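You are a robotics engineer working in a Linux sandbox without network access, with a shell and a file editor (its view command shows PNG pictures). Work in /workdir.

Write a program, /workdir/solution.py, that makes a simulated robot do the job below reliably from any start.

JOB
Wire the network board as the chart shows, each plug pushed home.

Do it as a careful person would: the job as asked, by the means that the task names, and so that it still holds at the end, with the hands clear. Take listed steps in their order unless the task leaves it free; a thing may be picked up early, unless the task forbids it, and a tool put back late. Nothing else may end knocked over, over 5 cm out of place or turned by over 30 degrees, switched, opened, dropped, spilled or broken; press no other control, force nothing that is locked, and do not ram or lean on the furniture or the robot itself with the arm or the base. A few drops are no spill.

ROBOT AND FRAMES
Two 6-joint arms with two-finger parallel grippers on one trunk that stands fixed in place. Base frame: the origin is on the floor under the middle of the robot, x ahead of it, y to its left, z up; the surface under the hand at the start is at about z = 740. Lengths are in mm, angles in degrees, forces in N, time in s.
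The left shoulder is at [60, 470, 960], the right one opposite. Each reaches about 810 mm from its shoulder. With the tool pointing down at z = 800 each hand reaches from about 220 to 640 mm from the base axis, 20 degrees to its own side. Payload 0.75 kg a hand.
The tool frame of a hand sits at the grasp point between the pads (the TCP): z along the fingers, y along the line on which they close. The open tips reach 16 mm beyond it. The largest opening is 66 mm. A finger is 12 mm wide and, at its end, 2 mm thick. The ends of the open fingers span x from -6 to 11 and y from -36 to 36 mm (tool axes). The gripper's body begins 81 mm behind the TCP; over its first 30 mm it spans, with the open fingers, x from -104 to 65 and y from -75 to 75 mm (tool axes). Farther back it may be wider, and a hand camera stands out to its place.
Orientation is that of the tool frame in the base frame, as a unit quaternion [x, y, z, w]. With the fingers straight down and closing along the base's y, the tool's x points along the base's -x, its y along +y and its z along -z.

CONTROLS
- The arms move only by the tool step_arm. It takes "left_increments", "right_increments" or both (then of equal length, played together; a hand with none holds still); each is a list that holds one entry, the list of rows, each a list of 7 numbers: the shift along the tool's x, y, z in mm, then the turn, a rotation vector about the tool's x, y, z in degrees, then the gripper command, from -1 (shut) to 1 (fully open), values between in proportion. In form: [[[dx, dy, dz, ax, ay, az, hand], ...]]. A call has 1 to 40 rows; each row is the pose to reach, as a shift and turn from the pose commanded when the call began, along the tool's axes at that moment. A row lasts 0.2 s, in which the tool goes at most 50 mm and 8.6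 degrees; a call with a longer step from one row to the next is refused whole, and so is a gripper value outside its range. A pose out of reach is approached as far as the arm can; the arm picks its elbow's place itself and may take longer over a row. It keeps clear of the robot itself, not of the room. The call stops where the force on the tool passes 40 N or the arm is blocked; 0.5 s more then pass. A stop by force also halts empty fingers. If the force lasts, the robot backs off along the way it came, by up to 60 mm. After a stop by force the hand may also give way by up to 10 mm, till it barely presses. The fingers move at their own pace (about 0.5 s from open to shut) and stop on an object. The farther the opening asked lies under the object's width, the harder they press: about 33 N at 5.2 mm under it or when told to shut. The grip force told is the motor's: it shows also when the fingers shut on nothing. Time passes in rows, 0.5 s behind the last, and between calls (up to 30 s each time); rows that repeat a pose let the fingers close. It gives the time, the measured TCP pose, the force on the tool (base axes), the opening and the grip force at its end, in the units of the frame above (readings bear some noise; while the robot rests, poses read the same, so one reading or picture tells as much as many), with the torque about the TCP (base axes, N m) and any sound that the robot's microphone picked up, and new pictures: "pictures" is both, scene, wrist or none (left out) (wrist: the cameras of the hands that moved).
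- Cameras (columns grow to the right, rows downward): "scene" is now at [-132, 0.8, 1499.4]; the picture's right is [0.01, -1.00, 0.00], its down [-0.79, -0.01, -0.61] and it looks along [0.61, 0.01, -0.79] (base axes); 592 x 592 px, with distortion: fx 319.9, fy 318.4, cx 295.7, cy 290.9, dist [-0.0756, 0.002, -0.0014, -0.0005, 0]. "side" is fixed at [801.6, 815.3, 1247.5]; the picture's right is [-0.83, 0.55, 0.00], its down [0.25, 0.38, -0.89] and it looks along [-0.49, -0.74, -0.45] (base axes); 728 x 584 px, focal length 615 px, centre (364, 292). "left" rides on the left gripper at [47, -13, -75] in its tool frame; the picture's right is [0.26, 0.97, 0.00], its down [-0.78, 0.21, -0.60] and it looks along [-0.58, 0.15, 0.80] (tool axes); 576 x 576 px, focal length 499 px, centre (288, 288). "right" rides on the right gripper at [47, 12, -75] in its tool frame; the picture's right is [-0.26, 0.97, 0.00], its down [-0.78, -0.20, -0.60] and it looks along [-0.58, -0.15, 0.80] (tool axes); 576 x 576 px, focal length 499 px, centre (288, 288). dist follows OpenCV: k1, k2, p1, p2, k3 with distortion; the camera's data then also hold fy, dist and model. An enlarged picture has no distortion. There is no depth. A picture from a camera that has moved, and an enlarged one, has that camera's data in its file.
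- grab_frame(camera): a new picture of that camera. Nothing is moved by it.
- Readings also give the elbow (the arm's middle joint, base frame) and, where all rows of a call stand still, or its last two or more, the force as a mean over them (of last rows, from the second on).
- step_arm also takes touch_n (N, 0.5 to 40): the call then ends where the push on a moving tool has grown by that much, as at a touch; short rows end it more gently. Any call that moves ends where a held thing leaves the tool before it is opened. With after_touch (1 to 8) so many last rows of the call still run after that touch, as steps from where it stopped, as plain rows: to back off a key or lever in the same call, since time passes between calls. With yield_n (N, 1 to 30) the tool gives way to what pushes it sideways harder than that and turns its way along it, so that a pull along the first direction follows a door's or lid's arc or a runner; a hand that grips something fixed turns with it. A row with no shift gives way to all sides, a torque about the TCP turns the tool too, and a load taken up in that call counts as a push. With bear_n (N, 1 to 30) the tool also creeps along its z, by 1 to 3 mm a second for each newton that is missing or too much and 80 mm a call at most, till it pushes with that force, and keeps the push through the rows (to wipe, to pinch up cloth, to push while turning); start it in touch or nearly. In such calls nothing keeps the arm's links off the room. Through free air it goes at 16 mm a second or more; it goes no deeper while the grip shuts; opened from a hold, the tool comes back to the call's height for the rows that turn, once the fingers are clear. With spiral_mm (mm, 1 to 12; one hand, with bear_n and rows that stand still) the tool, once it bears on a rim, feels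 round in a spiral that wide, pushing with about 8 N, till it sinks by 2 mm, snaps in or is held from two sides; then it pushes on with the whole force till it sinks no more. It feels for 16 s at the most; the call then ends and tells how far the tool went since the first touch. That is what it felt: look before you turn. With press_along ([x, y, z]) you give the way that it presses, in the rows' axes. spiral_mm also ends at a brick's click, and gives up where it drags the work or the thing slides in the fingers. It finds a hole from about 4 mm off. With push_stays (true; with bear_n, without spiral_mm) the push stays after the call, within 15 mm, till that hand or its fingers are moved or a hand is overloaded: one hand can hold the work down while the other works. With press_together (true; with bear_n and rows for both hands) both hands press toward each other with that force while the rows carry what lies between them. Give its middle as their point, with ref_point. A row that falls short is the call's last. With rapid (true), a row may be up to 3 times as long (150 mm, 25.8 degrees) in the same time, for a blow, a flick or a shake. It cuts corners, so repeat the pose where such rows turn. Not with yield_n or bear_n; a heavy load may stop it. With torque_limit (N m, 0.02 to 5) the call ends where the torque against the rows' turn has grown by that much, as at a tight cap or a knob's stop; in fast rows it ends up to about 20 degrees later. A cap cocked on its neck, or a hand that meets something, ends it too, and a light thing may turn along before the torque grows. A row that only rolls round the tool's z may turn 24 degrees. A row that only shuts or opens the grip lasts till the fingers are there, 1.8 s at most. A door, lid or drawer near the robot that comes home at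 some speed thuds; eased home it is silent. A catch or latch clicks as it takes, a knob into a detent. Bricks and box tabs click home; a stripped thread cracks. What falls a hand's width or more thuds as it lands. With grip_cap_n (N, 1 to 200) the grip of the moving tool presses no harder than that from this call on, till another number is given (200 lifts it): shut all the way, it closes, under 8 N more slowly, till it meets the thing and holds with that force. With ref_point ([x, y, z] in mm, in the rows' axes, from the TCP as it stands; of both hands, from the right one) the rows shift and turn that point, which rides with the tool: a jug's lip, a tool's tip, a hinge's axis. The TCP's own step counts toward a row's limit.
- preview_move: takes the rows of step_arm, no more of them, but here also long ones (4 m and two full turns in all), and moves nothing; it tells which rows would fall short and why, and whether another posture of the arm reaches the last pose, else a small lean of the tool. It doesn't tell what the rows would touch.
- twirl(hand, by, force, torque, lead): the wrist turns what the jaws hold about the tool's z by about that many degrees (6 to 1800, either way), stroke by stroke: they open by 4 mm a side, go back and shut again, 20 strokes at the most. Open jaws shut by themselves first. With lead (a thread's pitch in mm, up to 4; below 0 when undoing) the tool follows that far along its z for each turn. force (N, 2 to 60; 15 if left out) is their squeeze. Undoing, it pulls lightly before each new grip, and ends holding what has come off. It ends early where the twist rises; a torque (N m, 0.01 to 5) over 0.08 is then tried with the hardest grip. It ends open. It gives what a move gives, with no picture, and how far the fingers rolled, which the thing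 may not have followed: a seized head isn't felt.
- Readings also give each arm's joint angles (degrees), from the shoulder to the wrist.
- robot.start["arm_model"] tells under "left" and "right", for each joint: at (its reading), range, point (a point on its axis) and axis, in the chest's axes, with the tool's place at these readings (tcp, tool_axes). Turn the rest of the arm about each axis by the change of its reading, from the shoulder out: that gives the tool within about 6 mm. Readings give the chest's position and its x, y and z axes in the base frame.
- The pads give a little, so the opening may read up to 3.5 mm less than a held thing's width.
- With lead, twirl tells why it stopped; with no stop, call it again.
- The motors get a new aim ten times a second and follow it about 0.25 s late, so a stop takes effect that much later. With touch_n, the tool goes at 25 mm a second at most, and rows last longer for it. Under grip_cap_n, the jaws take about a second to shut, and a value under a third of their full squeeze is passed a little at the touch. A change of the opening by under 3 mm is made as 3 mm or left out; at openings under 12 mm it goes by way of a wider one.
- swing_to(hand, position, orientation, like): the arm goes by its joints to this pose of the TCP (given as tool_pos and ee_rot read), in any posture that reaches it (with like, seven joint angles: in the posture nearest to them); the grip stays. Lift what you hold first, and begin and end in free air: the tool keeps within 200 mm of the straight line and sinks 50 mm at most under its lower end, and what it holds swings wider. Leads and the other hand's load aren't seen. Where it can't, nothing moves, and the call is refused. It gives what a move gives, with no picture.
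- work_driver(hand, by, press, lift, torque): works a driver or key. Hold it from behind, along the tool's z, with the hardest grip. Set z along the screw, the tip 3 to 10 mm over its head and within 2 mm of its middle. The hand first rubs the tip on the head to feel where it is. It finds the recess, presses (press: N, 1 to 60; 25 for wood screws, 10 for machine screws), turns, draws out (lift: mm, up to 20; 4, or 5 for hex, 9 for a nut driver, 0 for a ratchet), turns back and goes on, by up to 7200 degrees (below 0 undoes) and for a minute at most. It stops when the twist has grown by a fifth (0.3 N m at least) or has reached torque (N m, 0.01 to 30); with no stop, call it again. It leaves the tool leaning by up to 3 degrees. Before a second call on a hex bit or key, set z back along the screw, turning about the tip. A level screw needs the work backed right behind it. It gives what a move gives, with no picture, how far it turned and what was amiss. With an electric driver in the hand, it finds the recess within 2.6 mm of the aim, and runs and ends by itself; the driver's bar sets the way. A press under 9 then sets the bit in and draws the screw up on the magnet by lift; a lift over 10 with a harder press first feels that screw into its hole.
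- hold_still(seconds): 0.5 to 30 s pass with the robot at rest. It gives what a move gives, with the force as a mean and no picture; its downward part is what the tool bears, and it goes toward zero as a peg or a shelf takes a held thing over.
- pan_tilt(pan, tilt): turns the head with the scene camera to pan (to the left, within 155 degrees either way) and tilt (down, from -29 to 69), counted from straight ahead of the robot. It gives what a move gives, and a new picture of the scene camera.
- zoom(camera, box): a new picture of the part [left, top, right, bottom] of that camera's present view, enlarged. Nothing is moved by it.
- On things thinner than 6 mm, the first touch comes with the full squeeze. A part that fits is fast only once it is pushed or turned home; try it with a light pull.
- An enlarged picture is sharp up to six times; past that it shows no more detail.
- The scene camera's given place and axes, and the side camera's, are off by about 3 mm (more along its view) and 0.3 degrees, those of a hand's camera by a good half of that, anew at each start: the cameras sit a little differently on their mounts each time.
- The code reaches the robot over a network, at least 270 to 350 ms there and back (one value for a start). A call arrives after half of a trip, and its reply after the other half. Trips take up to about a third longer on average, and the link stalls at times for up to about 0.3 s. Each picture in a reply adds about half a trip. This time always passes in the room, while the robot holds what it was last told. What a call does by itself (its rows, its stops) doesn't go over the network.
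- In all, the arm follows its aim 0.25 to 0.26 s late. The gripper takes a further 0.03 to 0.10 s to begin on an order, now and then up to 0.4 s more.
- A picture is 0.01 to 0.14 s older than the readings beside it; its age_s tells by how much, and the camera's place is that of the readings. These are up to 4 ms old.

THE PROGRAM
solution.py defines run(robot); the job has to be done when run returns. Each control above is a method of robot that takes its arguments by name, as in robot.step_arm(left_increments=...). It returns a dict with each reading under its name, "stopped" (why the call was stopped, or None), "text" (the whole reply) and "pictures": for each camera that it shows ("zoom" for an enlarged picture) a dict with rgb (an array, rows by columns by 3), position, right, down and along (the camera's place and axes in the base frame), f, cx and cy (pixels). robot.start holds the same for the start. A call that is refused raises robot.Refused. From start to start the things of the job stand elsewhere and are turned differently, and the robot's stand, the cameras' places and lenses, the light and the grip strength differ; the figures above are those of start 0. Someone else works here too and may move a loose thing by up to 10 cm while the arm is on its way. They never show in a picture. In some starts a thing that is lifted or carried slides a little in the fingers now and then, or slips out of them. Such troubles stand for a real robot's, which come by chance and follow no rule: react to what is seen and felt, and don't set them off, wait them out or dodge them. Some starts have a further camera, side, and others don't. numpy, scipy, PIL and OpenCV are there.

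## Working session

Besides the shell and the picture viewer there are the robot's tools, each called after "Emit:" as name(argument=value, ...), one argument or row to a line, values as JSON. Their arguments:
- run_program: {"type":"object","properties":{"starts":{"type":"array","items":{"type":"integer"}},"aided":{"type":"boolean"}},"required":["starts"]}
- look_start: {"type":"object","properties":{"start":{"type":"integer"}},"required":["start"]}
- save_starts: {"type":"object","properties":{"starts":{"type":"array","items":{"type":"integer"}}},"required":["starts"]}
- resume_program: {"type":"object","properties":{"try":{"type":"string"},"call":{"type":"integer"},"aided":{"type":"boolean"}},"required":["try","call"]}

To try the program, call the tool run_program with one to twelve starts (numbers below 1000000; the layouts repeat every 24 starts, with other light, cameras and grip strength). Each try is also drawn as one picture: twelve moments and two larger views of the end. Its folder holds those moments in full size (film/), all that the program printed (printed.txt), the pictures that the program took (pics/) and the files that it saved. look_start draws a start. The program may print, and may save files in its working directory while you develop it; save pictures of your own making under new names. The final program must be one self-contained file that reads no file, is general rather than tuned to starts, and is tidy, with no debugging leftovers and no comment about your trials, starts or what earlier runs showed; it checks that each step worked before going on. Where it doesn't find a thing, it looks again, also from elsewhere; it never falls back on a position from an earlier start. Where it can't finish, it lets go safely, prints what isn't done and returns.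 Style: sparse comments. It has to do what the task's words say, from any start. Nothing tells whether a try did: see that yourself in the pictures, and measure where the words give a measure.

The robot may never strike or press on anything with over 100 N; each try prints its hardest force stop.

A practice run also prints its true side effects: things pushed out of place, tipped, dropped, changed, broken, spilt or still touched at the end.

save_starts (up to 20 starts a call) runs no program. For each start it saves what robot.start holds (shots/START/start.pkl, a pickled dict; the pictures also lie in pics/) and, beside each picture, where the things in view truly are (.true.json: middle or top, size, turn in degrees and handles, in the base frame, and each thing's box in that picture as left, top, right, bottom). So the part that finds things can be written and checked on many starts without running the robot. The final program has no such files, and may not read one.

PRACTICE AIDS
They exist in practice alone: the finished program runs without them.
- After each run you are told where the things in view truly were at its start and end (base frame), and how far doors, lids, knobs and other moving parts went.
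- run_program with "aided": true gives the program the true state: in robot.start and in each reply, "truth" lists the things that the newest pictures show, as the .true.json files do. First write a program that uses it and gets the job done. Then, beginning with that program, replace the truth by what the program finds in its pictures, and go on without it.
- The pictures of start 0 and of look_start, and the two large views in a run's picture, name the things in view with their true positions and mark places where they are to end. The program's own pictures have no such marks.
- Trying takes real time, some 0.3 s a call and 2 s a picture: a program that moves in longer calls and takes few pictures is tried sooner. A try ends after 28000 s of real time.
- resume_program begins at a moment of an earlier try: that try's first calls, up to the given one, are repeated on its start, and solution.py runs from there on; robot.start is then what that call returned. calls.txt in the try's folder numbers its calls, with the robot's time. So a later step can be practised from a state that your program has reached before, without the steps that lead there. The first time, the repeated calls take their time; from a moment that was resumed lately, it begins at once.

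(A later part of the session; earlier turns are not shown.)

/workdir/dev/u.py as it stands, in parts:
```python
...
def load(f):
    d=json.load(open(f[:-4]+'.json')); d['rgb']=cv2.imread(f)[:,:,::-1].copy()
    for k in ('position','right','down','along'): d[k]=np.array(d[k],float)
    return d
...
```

View /workdir/tmp/m.png

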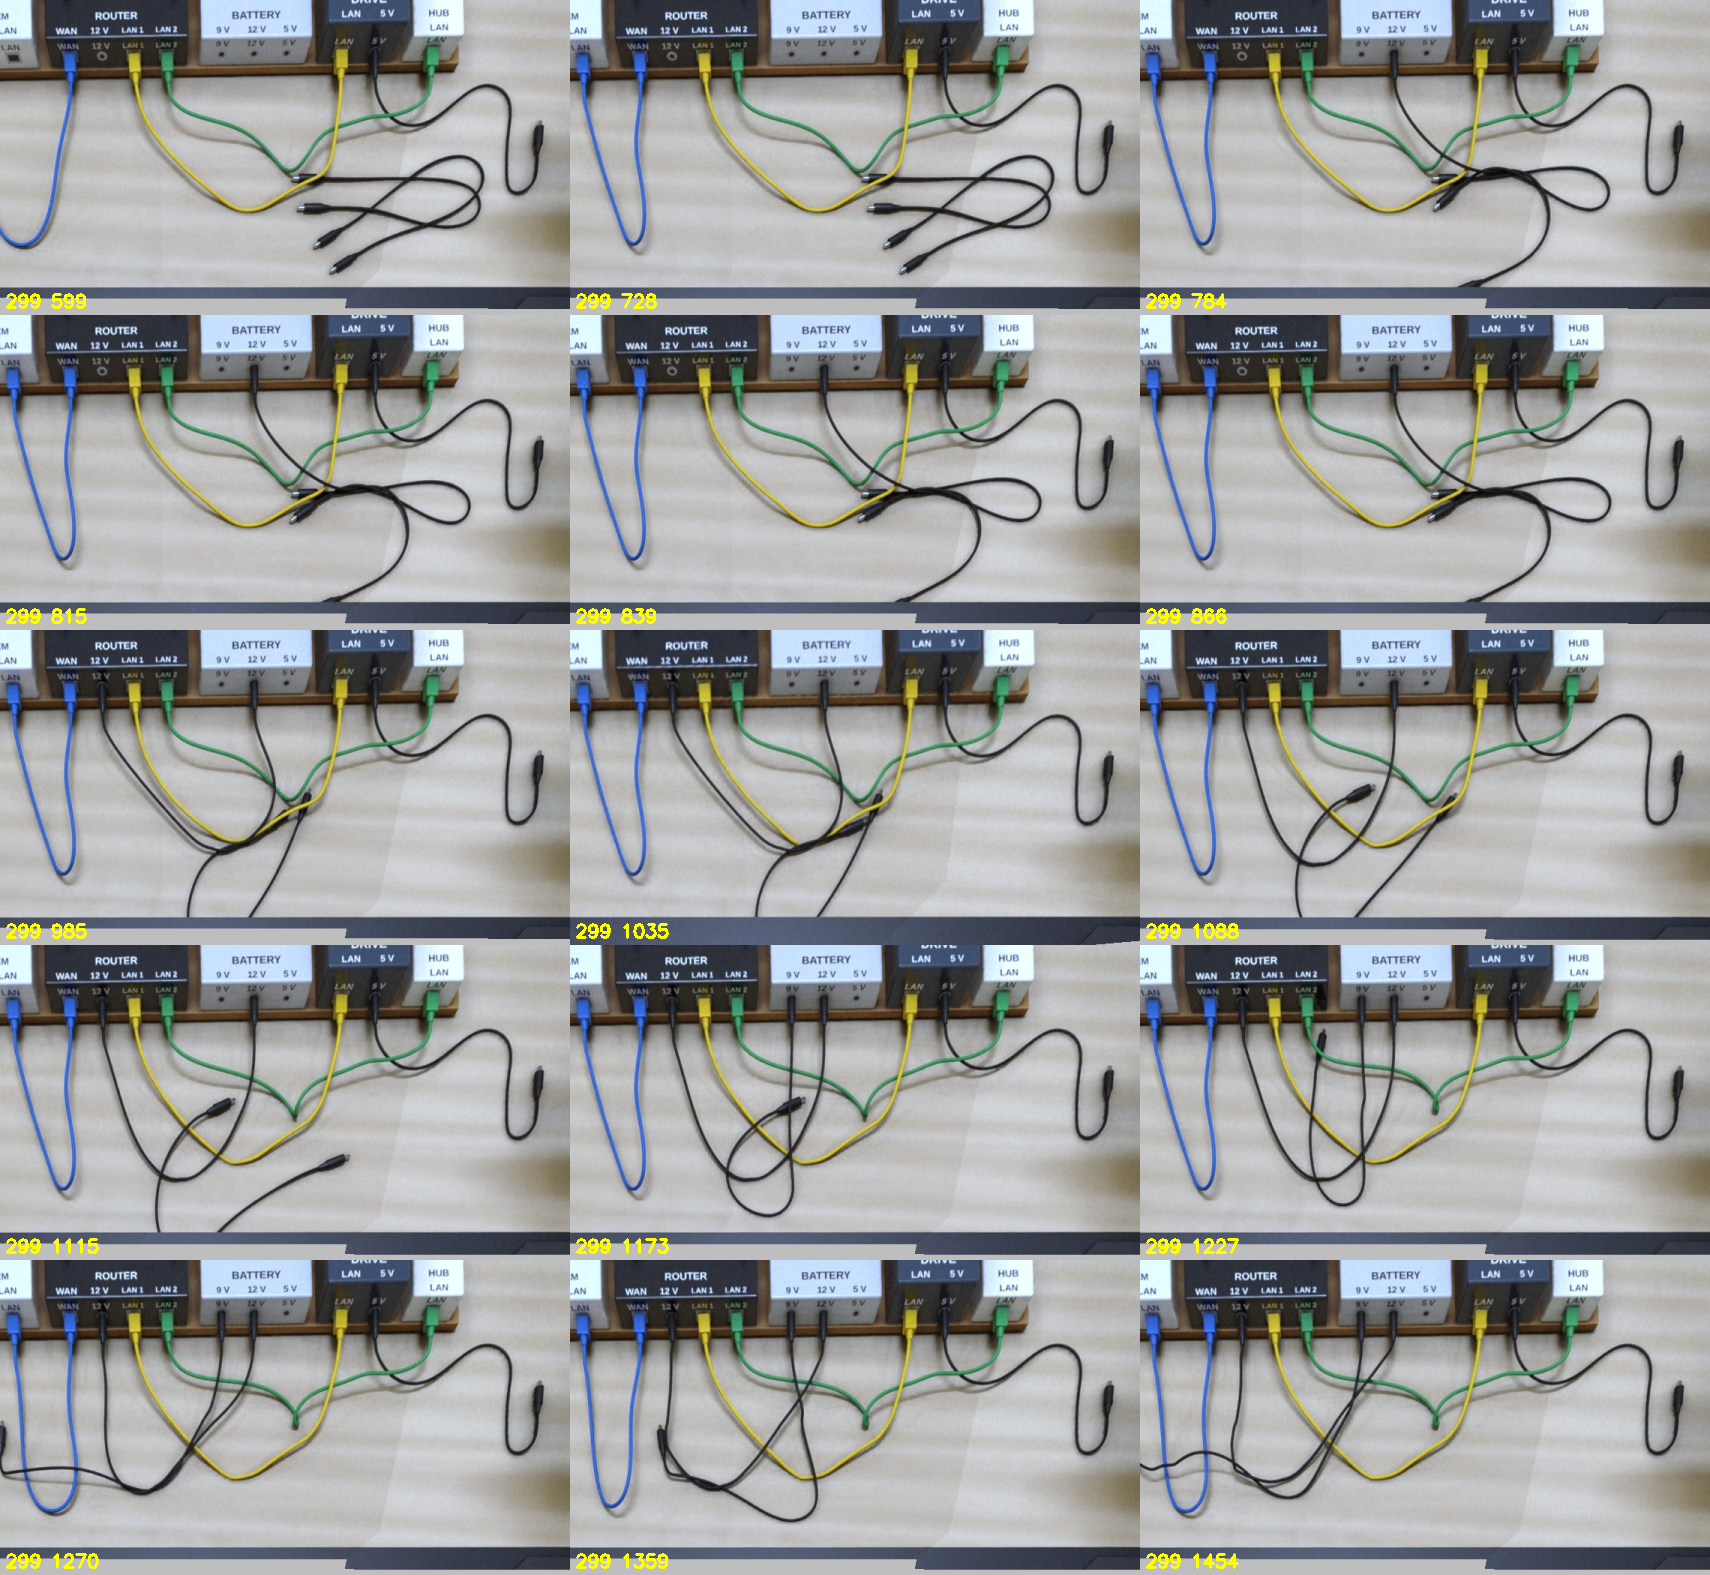

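```bash
cd /workdir && ls runs/044_start299/pics | grep png | awk -F_ '$1>=835 && $1<=935' | grep -v "zoom\|scene" | tr '\n' ' '; sed -n '836,866p' runs/044_start299/calls.txt | tr '\n' ';'; python - <<'EOF'
import cv2,os,json,numpy as np
D='runs/044_start299/pics/'
fs=sorted((int(f.split('_')[0]),f) for f in os.listdir(D) if f.endswith('.png') and ('left' in f or 'right' in f))
ims=[]
for n,f in fs:
    if 835<=n<=935:
        im=cv2.resize(cv2.imread(D+f),(380,380)); d=json.load(open(D+f[:-3]+'json')); cv2.putText(im,f[:-4]+' %d,%d,%d'%tuple(d['position']),(3,16),0,.5,(0,0,255),2); ims.append(im)
ims=ims[:12]; ims+=[ims[0]*0]*(-len(ims)%4)
cv2.imwrite('tmp/m.png',np.vstack([np.hstack(ims[i:i+4]) for i in range(0,len(ims),4)]))
EOF
```

```text
842_right.png 843_right.png 871_right.png 872_right.png 895_right.png 896_right.png 922_left.png 923_left.png 924_left.png 926_right.png 927_right.png 928_right.png 930_right.png 931_right.png 935_right.png 836 1723.8 s step_arm;837 1725.4 s step_arm;838 1727.0 s step_arm;839 1728.3 s pan_tilt;840 1728.8 s zoom;841 1729.2 s zoom;842 1729.6 s zoom;843 1730.1 s zoom;844 1744.8 s step_arm;845 1747.6 s step_arm;846 1750.3 s step_arm;847 1751.5 s step_arm;848 1752.5 s step_arm;849 1754.5 s step_arm;850 1756.1 s step_arm;851 1758.3 s step_arm;852 1759.7 s step_arm;853 1761.1 s step_arm;854 1762.9 s step_arm;855 1765.2 s step_arm;856 1766.5 s step_arm;857 1768.0 s step_arm;858 1769.3 s step_arm;859 1770.8 s step_arm;860 1772.8 s step_arm;861 1774.0 s pan_tilt;862 1774.5 s zoom;863 1774.9 s zoom;864 1775.4 s zoom;865 1775.8 s zoom;866 1784.0 s pan_tilt;
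```

View /workdir/tmp/m.png

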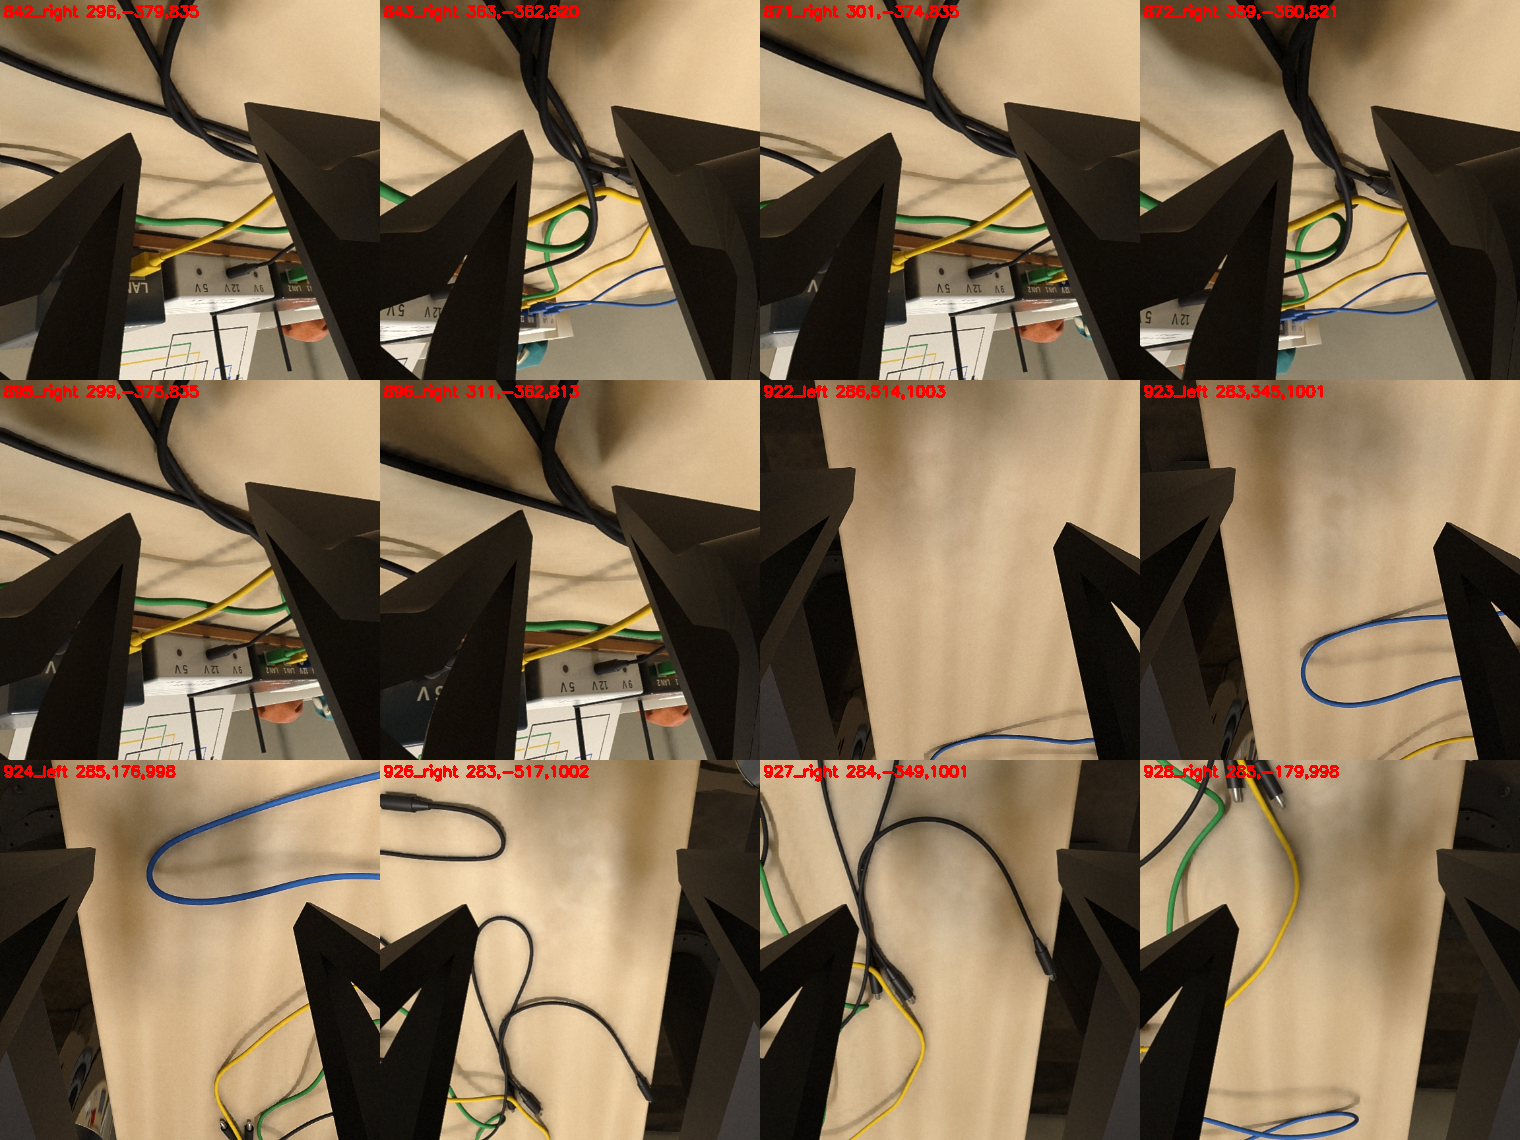

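```bash
cd /workdir; cmp solution.py tmp/final044.py
```

```text
(no output)
```

Emit:
run_program(
  starts=[290,293,294,296,297,301,302,304,307,308,309,311],
)

```text
start 290: the program ran to its end; ended at 2645 s after 1260 calls; force stops 0; side effects: none; picture: runs/045_start290/film.png
truly, at the start (base frame, mm): network board middle [578.0, 64.0, 815.0], turned -91.0 degrees; blue network lead middle [437.0, 257.0, 751.0]; network plug middle [413.0, 386.0, 747.0], turned 33.0 degrees; network plug middle [453.0, 389.0, 747.0], turned 28.0 degrees; yellow network lead middle [361.0, 227.0, 746.0]; network plug middle [334.0, 357.0, 747.0], turned 33.0 degrees; network plug middle [374.0, 360.0, 747.0], turned 22.0 degrees; green network lead middle [326.0, 174.0, 751.0]; network plug middle [253.0, 286.0, 748.0], turned 107.0 degrees; network plug middle [290.0, 301.0, 747.0], turned 37.0 degrees; black power lead middle [334.0, -280.0, 743.0]; power plug middle [323.0, -150.0, 745.0], turned -1.0 degrees; power plug middle [363.0, -151.0, 745.0], turned -1.0 degrees; black power lead middle [230.0, -295.0, 742.0]; power plug middle [233.0, -164.0, 745.0], turned -8.0 degrees; power plug middle [273.0, -170.0, 745.0], turned -8.0 degrees
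truly, at the end (base frame, mm): network board middle [579.0, 64.0, 815.0], turned -91.0 degrees; blue network lead middle [383.0, 276.0, 758.0]; network plug middle [505.0, 316.0, 774.0], turned -90.0 degrees; network plug middle [504.0, 243.0, 774.0], turned 88.0 degrees; yellow network lead middle [397.0, 26.0, 758.0]; network plug middle [496.0, -106.0, 774.0], turned 90.0 degrees; network plug middle [502.0, 161.0, 774.0], turned 91.0 degrees; green network lead middle [434.0, -61.0, 760.0]; network plug middle [501.0, 119.0, 774.0], turned 91.0 degrees; network plug middle [493.0, -223.0, 774.0], turned 89.0 degrees; black power lead middle [376.0, 103.0, 756.0]; power plug middle [501.0, 202.0, 774.0], turned -88.0 degrees; power plug middle [496.0, 6.0, 774.0], turned -90.0 degrees; black power lead middle [400.0, 193.0, 766.0]; power plug middle [505.0, 359.0, 774.0], turned -90.0 degrees; power plug middle [497.0, 49.0, 774.0], turned -102.0 degrees
trying again: the cable offers no free place to grip
trying again: the cable offers no free place to grip
trying again: the cable offers no free place to grip
trying again: the fingers do not hold the plug's body
trying again: the fingers do not hold the plug's body
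12 of 12 plugs are home

start 293: the program ran to its end; ended at 3211 s after 1583 calls; force stops 0; side effects: none; picture: runs/045_start293/film.png
truly, at the start (base frame, mm): network board middle [596.0, 49.0, 815.0], turned -92.0 degrees; blue network lead middle [482.0, 281.0, 751.0]; network plug middle [439.0, 405.0, 747.0], turned 42.0 degrees; network plug middle [478.0, 414.0, 747.0], turned 36.0 degrees; yellow network lead middle [360.0, 269.0, 750.0]; network plug middle [334.0, 399.0, 747.0], turned 32.0 degrees; network plug middle [373.0, 401.0, 747.0], turned 25.0 degrees; green network lead middle [271.0, 268.0, 751.0]; network plug middle [238.0, 396.0, 748.0], turned 37.0 degrees; network plug middle [277.0, 402.0, 747.0], turned 30.0 degrees; black power lead middle [337.0, -278.0, 744.0]; power plug middle [324.0, -148.0, 745.0], turned 0.0 degrees; power plug middle [364.0, -148.0, 745.0], turned 0.0 degrees; black power lead middle [278.0, -213.0, 743.0]; power plug middle [246.0, -86.0, 745.0], turned 8.0 degrees; power plug middle [285.0, -81.0, 745.0], turned 8.0 degrees
truly, at the end (base frame, mm): network board middle [596.0, 49.0, 815.0], turned -92.0 degrees; blue network lead middle [411.0, 253.0, 766.0]; network plug middle [524.0, 302.0, 774.0], turned 86.0 degrees; network plug middle [522.0, 228.0, 774.0], turned 88.0 degrees; yellow network lead middle [477.0, -10.0, 776.0]; network plug middle [512.0, -121.0, 774.0], turned -91.0 degrees; network plug middle [520.0, 145.0, 774.0], turned 91.0 degrees; green network lead middle [489.0, -82.0, 758.0]; network plug middle [518.0, 103.0, 774.0], turned 91.0 degrees; network plug middle [509.0, -238.0, 774.0], turned 89.0 degrees; black power lead middle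 [395.0, 87.0, 753.0]; power plug middle [519.0, 187.0, 774.0], turned -88.0 degrees; power plug middle [514.0, -9.0, 774.0], turned -86.0 degrees; black power lead middle [416.0, 184.0, 762.0]; power plug middle [522.0, 344.0, 774.0], turned -90.0 degrees; power plug middle [515.0, 33.0, 774.0], turned 92.0 degrees
trying again: the fingers do not hold the plug's body
trying again: the socket is not seen
trying again: the socket is not seen
trying again: a pose was out of reach
trying again: the socket is not seen
12 of 12 plugs are home

start 294: the program ran to its end; ended at 2748 s after 1297 calls; force stops 0; side effects: none; picture: runs/045_start294/film.png
truly, at the start (base frame, mm): network board middle [560.0, -21.0, 815.0], turned -89.0 degrees; blue network lead middle [455.0, 275.0, 744.0]; network plug middle [418.0, 402.0, 747.0], turned 43.0 degrees; network plug middle [457.0, 409.0, 747.0], turned 46.0 degrees; yellow network lead middle [311.0, 142.0, 752.0]; network plug middle [328.0, 272.0, 748.0], turned -11.0 degrees; network plug middle [367.0, 264.0, 747.0], turned 9.0 degrees; green network lead middle [328.0, 266.0, 745.0]; network plug middle [265.0, 384.0, 747.0], turned 11.0 degrees; network plug middle [303.0, 398.0, 747.0], turned 45.0 degrees; black power lead middle [337.0, -278.0, 743.0]; power plug middle [323.0, -148.0, 745.0], turned 0.0 degrees; power plug middle [363.0, -148.0, 745.0], turned 0.0 degrees; black power lead middle [242.0, -284.0, 743.0]; power plug middle [250.0, -154.0, 745.0], turned -10.0 degrees; power plug middle [289.0, -161.0, 745.0], turned -10.0 degrees
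truly, at the end (base frame, mm): network board middle [545.0, -34.0, 815.0], turned -86.0 degrees; blue network lead middle [350.0, 108.0, 756.0]; network plug middle [450.0, 210.0, 774.0], turned -85.0 degrees; network plug middle [455.0, 138.0, 774.0], turned -88.0 degrees; yellow network lead middle [392.0, -97.0, 768.0]; network plug middle [477.0, -211.0, 774.0], turned 92.0 degrees; network plug middle [460.0, 55.0, 774.0], turned 96.0 degrees; green network lead middle [411.0, -167.0, 764.0]; network plug middle [463.0, 13.0, 774.0], turned 96.0 degrees; network plug middle [483.0, -328.0, 774.0], turned 93.0 degrees; black power lead middle [342.0, -3.0, 754.0]; power plug middle [456.0, 96.0, 774.0], turned -84.0 degrees; power plug middle [468.0, -99.0, 774.0], turned -85.0 degrees; black power lead middle [353.0, 88.0, 762.0]; power plug middle [446.0, 253.0, 774.0], turned -85.0 degrees; power plug middle [465.0, -57.0, 774.0], turned -91.0 degrees
trying again: the lead has caught on something
trying again: a pose was out of reach
trying again: a pose was out of reach
trying again: the lead has caught on something
trying again: the fingers missed the cable
trying again: the plug does not lie as it was seen
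trying again: the lead has caught on something
trying again: the lead has caught on something
trying again: the fingers missed the cable
12 of 12 plugs are home

start 296: the program ran to its end; ended at 2449 s after 1193 calls; force stops 0; side effects: none; picture: runs/045_start296/film.png
truly, at the start (base frame, mm): network board middle [575.0, 40.0, 815.0], turned -94.0 degrees; blue network lead middle [470.0, 261.0, 744.0]; network plug middle [407.0, 378.0, 747.0], turned 57.0 degrees; network plug middle [445.0, 392.0, 747.0], turned 57.0 degrees; yellow network lead middle [344.0, 126.0, 750.0]; network plug middle [334.0, 258.0, 748.0], turned 25.0 degrees; network plug middle [374.0, 256.0, 747.0], turned 21.0 degrees; green network lead middle [270.0, 252.0, 751.0]; network plug middle [246.0, 382.0, 748.0], turned 33.0 degrees; network plug middle [286.0, 385.0, 747.0], turned 26.0 degrees; black power lead middle [330.0, -268.0, 743.0]; power plug middle [322.0, -137.0, 745.0], turned -3.0 degrees; power plug middle [362.0, -139.0, 745.0], turned -3.0 degrees; black power lead middle [246.0, -261.0, 743.0]; power plug middle [242.0, -131.0, 745.0], turned -4.0 degrees; power plug middle [282.0, -134.0, 745.0], turned -4.0 degrees
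truly, at the end (base frame, mm): network board middle [575.0, 40.0, 815.0], turned -94.0 degrees; blue network lead middle [479.0, 217.0, 755.0]; network plug middle [515.0, 296.0, 774.0], turned -97.0 degrees; network plug middle [508.0, 222.0, 774.0], turned 87.0 degrees; yellow network lead middle [453.0, -10.0, 773.0]; network plug middle [484.0, -126.0, 774.0], turned -94.0 degrees; network plug middle [503.0, 140.0, 774.0], turned 88.0 degrees; green network lead middle [461.0, -85.0, 759.0]; network plug middle [500.0, 98.0, 774.0], turned 88.0 degrees; network plug middle [475.0, -242.0, 774.0], turned 86.0 degrees; black power lead middle [376.0, 88.0, 753.0]; power plug middle [504.0, 181.0, 774.0], turned -91.0 degrees; power plug middle [490.0, -14.0, 774.0], turned -92.0 degrees; black power lead middle [401.0, 188.0, 757.0]; power plug middle [516.0, 338.0, 774.0], turned -93.0 degrees; power plug middle [492.0, 28.0, 774.0], turned 93.0 degrees
12 of 12 plugs are home

start 297: the program ran to its end; ended at 2248 s after 1101 calls; force stops 0; side effects: none; picture: runs/045_start297/film.png
truly, at the start (base frame, mm): network board middle [578.0, 52.0, 815.0], turned -86.0 degrees; blue network lead middle [412.0, 252.0, 751.0]; network plug middle [403.0, 384.0, 747.0], turned 26.0 degrees; network plug middle [443.0, 382.0, 747.0], turned 22.0 degrees; yellow network lead middle [355.0, 244.0, 745.0]; network plug middle [331.0, 375.0, 747.0], turned -26.0 degrees; network plug middle [371.0, 377.0, 747.0], turned 23.0 degrees; green network lead middle [294.0, 272.0, 749.0]; network plug middle [245.0, 395.0, 748.0], turned 44.0 degrees; network plug middle [284.0, 405.0, 747.0], turned 36.0 degrees; black power lead middle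 [338.0, -278.0, 744.0]; power plug middle [324.0, -148.0, 745.0], turned 0.0 degrees; power plug middle [364.0, -148.0, 745.0], turned 0.0 degrees; black power lead middle [268.0, -256.0, 743.0]; power plug middle [237.0, -129.0, 745.0], turned 8.0 degrees; power plug middle [277.0, -124.0, 745.0], turned 8.0 degrees
truly, at the end (base frame, mm): network board middle [579.0, 52.0, 815.0], turned -85.0 degrees; blue network lead middle [364.0, 228.0, 755.0]; network plug middle [480.0, 294.0, 774.0], turned -83.0 degrees; network plug middle [485.0, 222.0, 774.0], turned 94.0 degrees; yellow network lead middle [455.0, -26.0, 760.0]; network plug middle [514.0, -126.0, 774.0], turned 96.0 degrees; network plug middle [492.0, 140.0, 774.0], turned 97.0 degrees; green network lead middle [481.0, -106.0, 767.0]; network plug middle [494.0, 98.0, 774.0], turned -83.0 degrees; network plug middle [522.0, -242.0, 774.0], turned -86.0 degrees; black power lead middle [374.0, 70.0, 754.0]; power plug middle [487.0, 181.0, 774.0], turned -83.0 degrees; power plug middle [503.0, -14.0, 774.0], turned -63.0 degrees; black power lead middle [383.0, 171.0, 761.0]; power plug middle [473.0, 337.0, 774.0], turned -85.0 degrees; power plug middle [499.0, 28.0, 774.0], turned 78.0 degrees
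12 of 12 plugs are home

start 301: the program ran to its end; ended at 4223 s after 1742 calls; force stops 0; side effects: none; picture: runs/045_start301/film.png
truly, at the start (base frame, mm): network board middle [571.0, -55.0, 815.0], turned -96.0 degrees; blue network lead middle [437.0, 241.0, 751.0]; network plug middle [418.0, 371.0, 747.0], turned 31.0 degrees; network plug middle [458.0, 373.0, 747.0], turned 26.0 degrees; yellow network lead middle [350.0, 210.0, 750.0]; network plug middle [327.0, 341.0, 748.0], turned 31.0 degrees; network plug middle [367.0, 342.0, 747.0], turned 23.0 degrees; green network lead middle [270.0, 165.0, 751.0]; network plug middle [236.0, 293.0, 748.0], turned 38.0 degrees; network plug middle [275.0, 298.0, 747.0], turned 30.0 degrees; black power lead middle [337.0, -278.0, 743.0]; power plug middle [323.0, -148.0, 745.0], turned 0.0 degrees; power plug middle [363.0, -148.0, 745.0], turned 0.0 degrees; black power lead middle [249.0, -311.0, 743.0]; power plug middle [233.0, -181.0, 745.0], turned 1.0 degrees; power plug middle [273.0, -180.0, 745.0], turned 1.0 degrees
truly, at the end (base frame, mm): network board middle [571.0, -55.0, 815.0], turned -96.0 degrees; blue network lead middle [401.0, 156.0, 758.0]; network plug middle [515.0, 201.0, 774.0], turned -93.0 degrees; network plug middle [508.0, 129.0, 774.0], turned 84.0 degrees; yellow network lead middle [389.0, -95.0, 758.0]; network plug middle [475.0, -219.0, 774.0], turned 84.0 degrees; network plug middle [501.0, 46.0, 774.0], turned 87.0 degrees; green network lead middle [411.0, -154.0, 765.0]; network plug middle [497.0, 5.0, 774.0], turned 87.0 degrees; network plug middle [463.0, -334.0, 774.0], turned 82.0 degrees; black power lead middle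 [379.0, -31.0, 755.0]; power plug middle [503.0, 88.0, 774.0], turned -92.0 degrees; power plug middle [484.0, -107.0, 774.0], turned -98.0 degrees; black power lead middle [280.0, -104.0, 724.0]; power plug middle [488.0, -65.0, 774.0], turned -92.0 degrees; black power lead middle [358.0, -205.0, 755.0]
trying again: the fingers do not hold the plug's body
trying again: the cable offers no free place to grip
trying again: the cable offers no free place to grip
trying again: the fingers missed the cable
trying again: the fingers missed the cable
trying again: the fingers missed the cable
trying again: the fingers missed the cable
trying again: the fingers missed the cable
trying again: the fingers missed the cable
trying again: the fingers missed the cable
trying again: the fingers missed the cable
trying again: the fingers missed the cable
trying again: the fingers missed the cable
trying again: the fingers missed the cable
trying again: the fingers missed the cable
trying again: the fingers missed the cable
trying again: the fingers missed the cable
trying again: the fingers missed the cable
trying again: the fingers missed the cable
trying again: the fingers missed the cable
trying again: the fingers missed the cable
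trying again: the fingers missed the cable
trying again: the fingers missed the cable
trying again: the fingers missed the cable
trying again: the fingers missed the cable
trying again: the fingers missed the cable
trying again: the fingers missed the cable
trying again: the fingers missed the cable
trying again: the fingers missed the cable
trying again: the fingers missed the cable
trying again: the fingers missed the cable
trying again: the fingers missed the cable
trying again: the fingers missed the cable
trying again: the fingers missed the cable
trying again: the fingers missed the cable
trying again: the fingers missed the cable
trying again: the fingers missed the cable
trying again: the fingers missed the cable
trying again: the fingers missed the cable
trying again: the fingers missed the cable
trying again: the fingers missed the cable
trying again: the fingers missed the cable
trying again: the fingers missed the cable
trying again: the fingers missed the cable
trying again: the fingers missed the cable
trying again: the fingers missed the cable
trying again: the fingers missed the cable
trying again: the fingers missed the cable
trying again: the fingers missed the cable
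not done: the black lead from modem 9 V to battery 9 V
11 of 12 plugs are home

start 302: the program ran to its end; ended at 2193 s after 1067 calls; force stops 0; side effects: none; picture: runs/045_start302/film.png
truly, at the start (base frame, mm): network board middle [599.0, 21.0, 815.0], turned -90.0 degrees; blue network lead middle [450.0, 276.0, 751.0]; network plug middle [408.0, 401.0, 747.0], turned 41.0 degrees; network plug middle [447.0, 409.0, 747.0], turned 35.0 degrees; yellow network lead middle [348.0, 240.0, 750.0]; network plug middle [333.0, 372.0, 747.0], turned 26.0 degrees; network plug middle [373.0, 371.0, 747.0], turned 20.0 degrees; green network lead middle [322.0, 141.0, 752.0]; network plug middle [261.0, 257.0, 747.0], turned 52.0 degrees; network plug middle [298.0, 273.0, 747.0], turned 44.0 degrees; black power lead middle [393.0, -158.0, 743.0]; power plug middle [429.0, -31.0, 745.0], turned -24.0 degrees; power plug middle [466.0, -48.0, 745.0], turned -24.0 degrees; black power lead middle [319.0, -258.0, 745.0]; power plug middle [274.0, -136.0, 745.0], turned 14.0 degrees; power plug middle [313.0, -126.0, 745.0], turned 14.0 degrees
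truly, at the end (base frame, mm): network board middle [599.0, 21.0, 815.0], turned -90.0 degrees; blue network lead middle [416.0, 209.0, 756.0]; network plug middle [521.0, 271.0, 774.0], turned -88.0 degrees; network plug middle [521.0, 199.0, 774.0], turned 89.0 degrees; yellow network lead middle [407.0, -14.0, 754.0]; network plug middle [519.0, -150.0, 774.0], turned 89.0 degrees; network plug middle [520.0, 116.0, 774.0], turned 92.0 degrees; green network lead middle [473.0, -107.0, 769.0]; network plug middle [519.0, 74.0, 774.0], turned -88.0 degrees; network plug middle [517.0, -267.0, 774.0], turned -93.0 degrees; black power lead middle [409.0, -117.0, 757.0]; power plug middle [516.0, -194.0, 774.0], turned -87.0 degrees; power plug middle [517.0, -80.0, 774.0], turned 110.0 degrees; black power lead middle [415.0, 157.0, 762.0]; power plug middle [520.0, 314.0, 774.0], turned -89.0 degrees; power plug middle [518.0, 4.0, 774.0], turned -91.0 degrees
12 of 12 plugs are home

start 304: the program ran to its end; ended at 2312 s after 1122 calls; force stops 0; side effects: none; picture: runs/045_start304/film.png
truly, at the start (base frame, mm): network board middle [574.0, -10.0, 815.0], turned -95.0 degrees; blue network lead middle [467.0, 249.0, 751.0]; network plug middle [452.0, 381.0, 747.0], turned 29.0 degrees; network plug middle [492.0, 381.0, 747.0], turned 24.0 degrees; yellow network lead middle [388.0, 250.0, 751.0]; network plug middle [337.0, 372.0, 747.0], turned 45.0 degrees; network plug middle [376.0, 383.0, 747.0], turned 37.0 degrees; green network lead middle [280.0, 227.0, 751.0]; network plug middle [246.0, 355.0, 748.0], turned 38.0 degrees; network plug middle [286.0, 361.0, 747.0], turned 30.0 degrees; black power lead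 middle [340.0, -278.0, 743.0]; power plug middle [324.0, -148.0, 745.0], turned 0.0 degrees; power plug middle [365.0, -148.0, 745.0], turned 1.0 degrees; black power lead middle [252.0, -245.0, 743.0]; power plug middle [235.0, -116.0, 745.0], turned 2.0 degrees; power plug middle [275.0, -115.0, 745.0], turned 2.0 degrees
truly, at the end (base frame, mm): network board middle [574.0, -10.0, 815.0], turned -95.0 degrees; blue network lead middle [408.0, 187.0, 755.0]; network plug middle [516.0, 245.0, 774.0], turned -93.0 degrees; network plug middle [510.0, 174.0, 774.0], turned 84.0 degrees; yellow network lead middle [390.0, -46.0, 758.0]; network plug middle [481.0, -175.0, 774.0], turned 86.0 degrees; network plug middle [503.0, 91.0, 774.0], turned 88.0 degrees; green network lead middle [414.0, -118.0, 762.0]; network plug middle [499.0, 49.0, 774.0], turned 88.0 degrees; network plug middle [472.0, -291.0, 774.0], turned 84.0 degrees; black power lead middle [374.0, 40.0, 757.0]; power plug middle [504.0, 132.0, 774.0], turned -93.0 degrees; power plug middle [488.0, -63.0, 774.0], turned -96.0 degrees; black power lead middle [402.0, 137.0, 763.0]; power plug middle [518.0, 289.0, 774.0], turned -93.0 degrees; power plug middle [492.0, -21.0, 774.0], turned -95.0 degrees
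trying again: the lead has caught on something
12 of 12 plugs are home

start 307: the program ran to its end; ended at 2337 s after 1126 calls; force stops 0; side effects: none; picture: runs/045_start307/film.png
truly, at the start (base frame, mm): network board middle [579.0, -26.0, 815.0], turned -96.0 degrees; blue network lead middle [408.0, 243.0, 751.0]; network plug middle [407.0, 375.0, 747.0], turned 23.0 degrees; network plug middle [446.0, 371.0, 747.0], turned 18.0 degrees; yellow network lead middle [342.0, 207.0, 752.0]; network plug middle [331.0, 338.0, 747.0], turned 29.0 degrees; network plug middle [370.0, 338.0, 747.0], turned 22.0 degrees; green network lead middle [275.0, 216.0, 751.0]; network plug middle [240.0, 343.0, 748.0], turned 38.0 degrees; network plug middle [280.0, 349.0, 747.0], turned 31.0 degrees; black power lead middle [339.0, -278.0, 744.0]; power plug middle [323.0, -148.0, 745.0], turned 0.0 degrees; power plug middle [363.0, -148.0, 745.0], turned 0.0 degrees; black power lead middle [249.0, -291.0, 743.0]; power plug middle [250.0, -160.0, 745.0], turned -7.0 degrees; power plug middle [290.0, -165.0, 745.0], turned -6.0 degrees
truly, at the end (base frame, mm): network board middle [579.0, -26.0, 815.0], turned -96.0 degrees; blue network lead middle [403.0, 190.0, 756.0]; network plug middle [525.0, 230.0, 774.0], turned -94.0 degrees; network plug middle [517.0, 158.0, 774.0], turned 83.0 degrees; yellow network lead middle [424.0, -48.0, 761.0]; network plug middle [509.0, 76.0, 774.0], turned 87.0 degrees; network plug middle [482.0, -188.0, 774.0], turned 82.0 degrees; green network lead middle [428.0, -122.0, 765.0]; network plug middle [504.0, 34.0, 774.0], turned 86.0 degrees; network plug middle [471.0, -305.0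, 774.0], turned 83.0 degrees; black power lead middle [381.0, 36.0, 755.0]; power plug middle [512.0, 117.0, 774.0], turned -93.0 degrees; power plug middle [492.0, -77.0, 774.0], turned -96.0 degrees; black power lead middle [408.0, 127.0, 759.0]; power plug middle [526.0, 274.0, 774.0], turned -96.0 degrees; power plug middle [496.0, -35.0, 774.0], turned -95.0 degrees
trying again: the socket is not seen
trying again: a pose was out of reach
12 of 12 plugs are home

start 308: the program ran to its end; ended at 2140 s after 1008 calls; force stops 0; side effects: none; picture: runs/045_start308/film.png
truly, at the start (base frame, mm): network board middle [575.0, 44.0, 815.0], turned -87.0 degrees; blue network lead middle [411.0, 264.0, 751.0]; network plug middle [406.0, 396.0, 747.0], turned 24.0 degrees; network plug middle [446.0, 393.0, 747.0], turned 19.0 degrees; yellow network lead middle [343.0, 263.0, 751.0]; network plug middle [332.0, 396.0, 747.0], turned 28.0 degrees; network plug middle [371.0, 393.0, 747.0], turned 15.0 degrees; green network lead middle [317.0, 188.0, 752.0]; network plug middle [246.0, 299.0, 747.0], turned 56.0 degrees; network plug middle [281.0, 317.0, 747.0], turned 41.0 degrees; black power lead middle [332.0, -258.0, 743.0]; power plug middle [324.0, -127.0, 745.0], turned -2.0 degrees; power plug middle [364.0, -129.0, 745.0], turned -2.0 degrees; black power lead middle [236.0, -177.0, 743.0]; power plug middle [251.0, -47.0, 745.0], turned -13.0 degrees; power plug middle [290.0, -56.0, 745.0], turned -12.0 degrees
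truly, at the end (base frame, mm): network board middle [575.0, 44.0, 815.0], turned -87.0 degrees; blue network lead middle [367.0, 225.0, 756.0]; network plug middle [482.0, 288.0, 774.0], turned -84.0 degrees; network plug middle [486.0, 216.0, 774.0], turned 92.0 degrees; yellow network lead middle [391.0, -9.0, 759.0]; network plug middle [506.0, -132.0, 774.0], turned 93.0 degrees; network plug middle [491.0, 134.0, 774.0], turned 96.0 degrees; green network lead middle [480.0, -106.0, 771.0]; network plug middle [493.0, 92.0, 774.0], turned -84.0 degrees; network plug middle [511.0, -249.0, 774.0], turned -87.0 degrees; black power lead middle [371.0, 66.0, 755.0]; power plug middle [487.0, 175.0, 774.0], turned -85.0 degrees; power plug middle [498.0, -20.0, 774.0], turned -87.0 degrees; black power lead middle [382.0, 167.0, 766.0]; power plug middle [477.0, 331.0, 774.0], turned -86.0 degrees; power plug middle [495.0, 22.0, 774.0], turned 90.0 degrees
12 of 12 plugs are home

start 309: the program ran to its end; ended at 2310 s after 1077 calls; force stops 0; side effects: none; picture: runs/045_start309/film.png
truly, at the start (base frame, mm): network board middle [551.0, -83.0, 815.0], turned -91.0 degrees; blue network lead middle [427.0, 202.0, 751.0]; network plug middle [397.0, 331.0, 747.0], turned 36.0 degrees; network plug middle [437.0, 335.0, 747.0], turned 30.0 degrees; yellow network lead middle [279.0, 154.0, 750.0]; network plug middle [279.0, 286.0, 748.0], turned 22.0 degrees; network plug middle [318.0, 282.0, 747.0], turned 16.0 degrees; green network lead middle [227.0, 133.0, 750.0]; network plug middle [189.0, 260.0, 748.0], turned 39.0 degrees; network plug middle [229.0, 267.0, 747.0], turned 33.0 degrees; black power lead middle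 [287.0, -328.0, 743.0]; power plug middle [274.0, -198.0, 745.0], turned 1.0 degrees; power plug middle [314.0, -198.0, 745.0], turned 0.0 degrees; black power lead middle [231.0, -256.0, 743.0]; power plug middle [185.0, -133.0, 745.0], turned 15.0 degrees; power plug middle [224.0, -123.0, 745.0], turned 15.0 degrees
truly, at the end (base frame, mm): network board middle [551.0, -83.0, 815.0], turned -91.0 degrees; blue network lead middle [395.0, 114.0, 757.0]; network plug middle [476.0, 169.0, 774.0], turned -90.0 degrees; network plug middle [476.0, 97.0, 774.0], turned 88.0 degrees; yellow network lead middle [356.0, -117.0, 759.0]; network plug middle [467.0, -252.0, 774.0], turned 86.0 degrees; network plug middle [474.0, 14.0, 774.0], turned 91.0 degrees; green network lead middle [411.0, -206.0, 764.0]; network plug middle [473.0, -28.0, 774.0], turned 91.0 degrees; network plug middle [464.0, -370.0, 774.0], turned 90.0 degrees; black power lead middle [403.0, -53.0, 779.0]; power plug middle [473.0, 55.0, 774.0], turned -89.0 degrees; power plug middle [468.0, -140.0, 774.0], turned -90.0 degrees; black power lead middle [388.0, 56.0, 771.0]; power plug middle [476.0, 212.0, 774.0], turned -95.0 degrees; power plug middle [469.0, -99.0, 774.0], turned -97.0 degrees
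trying again: a pose was out of reach
12 of 12 plugs are home

start 311: the program ran to its end; ended at 2909 s after 1429 calls; force stops 0; side effects: none; picture: runs/045_start311/film.png
truly, at the start (base frame, mm): network board middle [583.0, -32.0, 815.0], turned -89.0 degrees; blue network lead middle [405.0, 259.0, 751.0]; network plug middle [431.0, 388.0, 747.0], turned 11.0 degrees; network plug middle [469.0, 376.0, 747.0], turned 6.0 degrees; yellow network lead middle [338.0, 273.0, 751.0]; network plug middle [342.0, 405.0, 747.0], turned 20.0 degrees; network plug middle [382.0, 399.0, 747.0], turned 14.0 degrees; green network lead middle [232.0, 240.0, 751.0]; network plug middle [252.0, 371.0, 748.0], turned 14.0 degrees; network plug middle [291.0, 360.0, 747.0], turned 7.0 degrees; black power lead middle [339.0, -278.0, 743.0]; power plug middle [324.0, -148.0, 745.0], turned 0.0 degrees; power plug middle [364.0, -148.0, 745.0], turned 0.0 degrees; black power lead middle [335.0, -319.0, 744.0]; power plug middle [253.0, -218.0, 745.0], turned 34.0 degrees; power plug middle [286.0, -196.0, 745.0], turned 34.0 degrees
truly, at the end (base frame, mm): network board middle [561.0, -3.0, 815.0], turned -92.0 degrees; blue network lead middle [364.0, 207.0, 764.0]; network plug middle [489.0, 249.0, 774.0], turned -90.0 degrees; network plug middle [488.0, 177.0, 774.0], turned 87.0 degrees; yellow network lead middle [366.0, -34.0, 755.0]; network plug middle [475.0, -172.0, 774.0], turned 86.0 degrees; network plug middle [485.0, 94.0, 774.0], turned 90.0 degrees; green network lead middle [401.0, -117.0, 770.0]; network plug middle [483.0, 52.0, 774.0], turned 90.0 degrees; network plug middle [471.0, -289.0, 774.0], turned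 86.0 degrees; black power lead middle [378.0, 39.0, 765.0]; power plug middle [478.0, -60.0, 774.0], turned 86.0 degrees; power plug middle [483.0, 136.0, 774.0], turned -93.0 degrees; black power lead middle [422.0, 162.0, 774.0]; power plug middle [479.0, -18.0, 774.0], turned -93.0 degrees; power plug middle [490.0, 292.0, 774.0], turned 90.0 degrees
trying again: the plug does not lie as it was seen
trying again: the plug does not lie as it was seen
trying again: the lead has caught on something
trying again: the fingers do not hold the plug's body
trying again: the lead has caught on something
trying again: the lead has caught on something
trying again: the lead has caught on something
trying again: the lead has caught on something
trying again: the lead has caught on something
12 of 12 plugs are home
```

```bash
cd /workdir; python - <<'EOF'
import cv2,os,json,numpy as np
R='runs/045_start301/'; D=R+'pics/'
pans=[int(l.split()[0]) for l in open(R+'calls.txt') if 'pan_tilt' in l]; print(pans)
fs=sorted((int(f.split('_')[0]),f) for f in os.listdir(D) if f.endswith('.png'))
sc=[n for n,f in fs if n and 'scene' in f]; print(sc)
pick=[(n,f) for n,f in fs if ('left' in f or 'right' in f) and n>sc[15]]
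print(len(pick))
ims=[]
for n,f in pick[:14]+pick[-2:]:
    im=cv2.resize(cv2.imread(D+f),(380,380)); d=json.load(open(D+f[:-3]+'json')); cv2.putText(im,f[:-4]+' %d,%d,%d'%tuple(d['position']),(3,16),0,.5,(0,0,255),2); ims.append(im)
cv2.imwrite('tmp/m.png',np.vstack([np.hstack(ims[i:i+4]) for i in range(0,len(ims),4)]))
EOF
```

```text
[3, 56, 104, 202, 297, 344, 434, 474, 536, 633, 685, 737, 795, 848, 869, 874, 943, 948, 992, 997, 1010, 1023, 1028, 1041, 1056, 1070, 1084, 1098, 1112, 1126, 1139, 1197, 1211, 1225, 1239, 1253, 1267, 1281, 1295, 1309, 1323, 1337, 1351, 1365, 1379, 1393, 1407, 1421, 1435, 1449, 1463, 1477, 1491, 1505, 1519, 1533, 1547, 1561, 1575, 1589, 1603, 1617, 1631, 1645, 1659, 1673, 1687, 1701, 1715, 1729]
[4, 72, 128, 235, 336, 385, 479, 520, 584, 683, 736, 789, 848, 902, 923, 928, 998, 1003, 1047, 1052, 1065, 1078, 1083, 1096, 1111, 1125, 1139, 1153, 1167, 1181, 1194, 1252, 1266, 1280, 1294, 1308, 1322, 1336, 1350, 1364, 1378, 1392, 1406, 1420, 1434, 1448, 1462, 1476, 1490, 1504, 1518, 1532, 1546, 1560, 1574, 1588, 1602, 1616, 1630, 1644, 1658, 1672, 1686, 1700, 1714, 1728, 1742, 1756, 1770, 1784]
91
```

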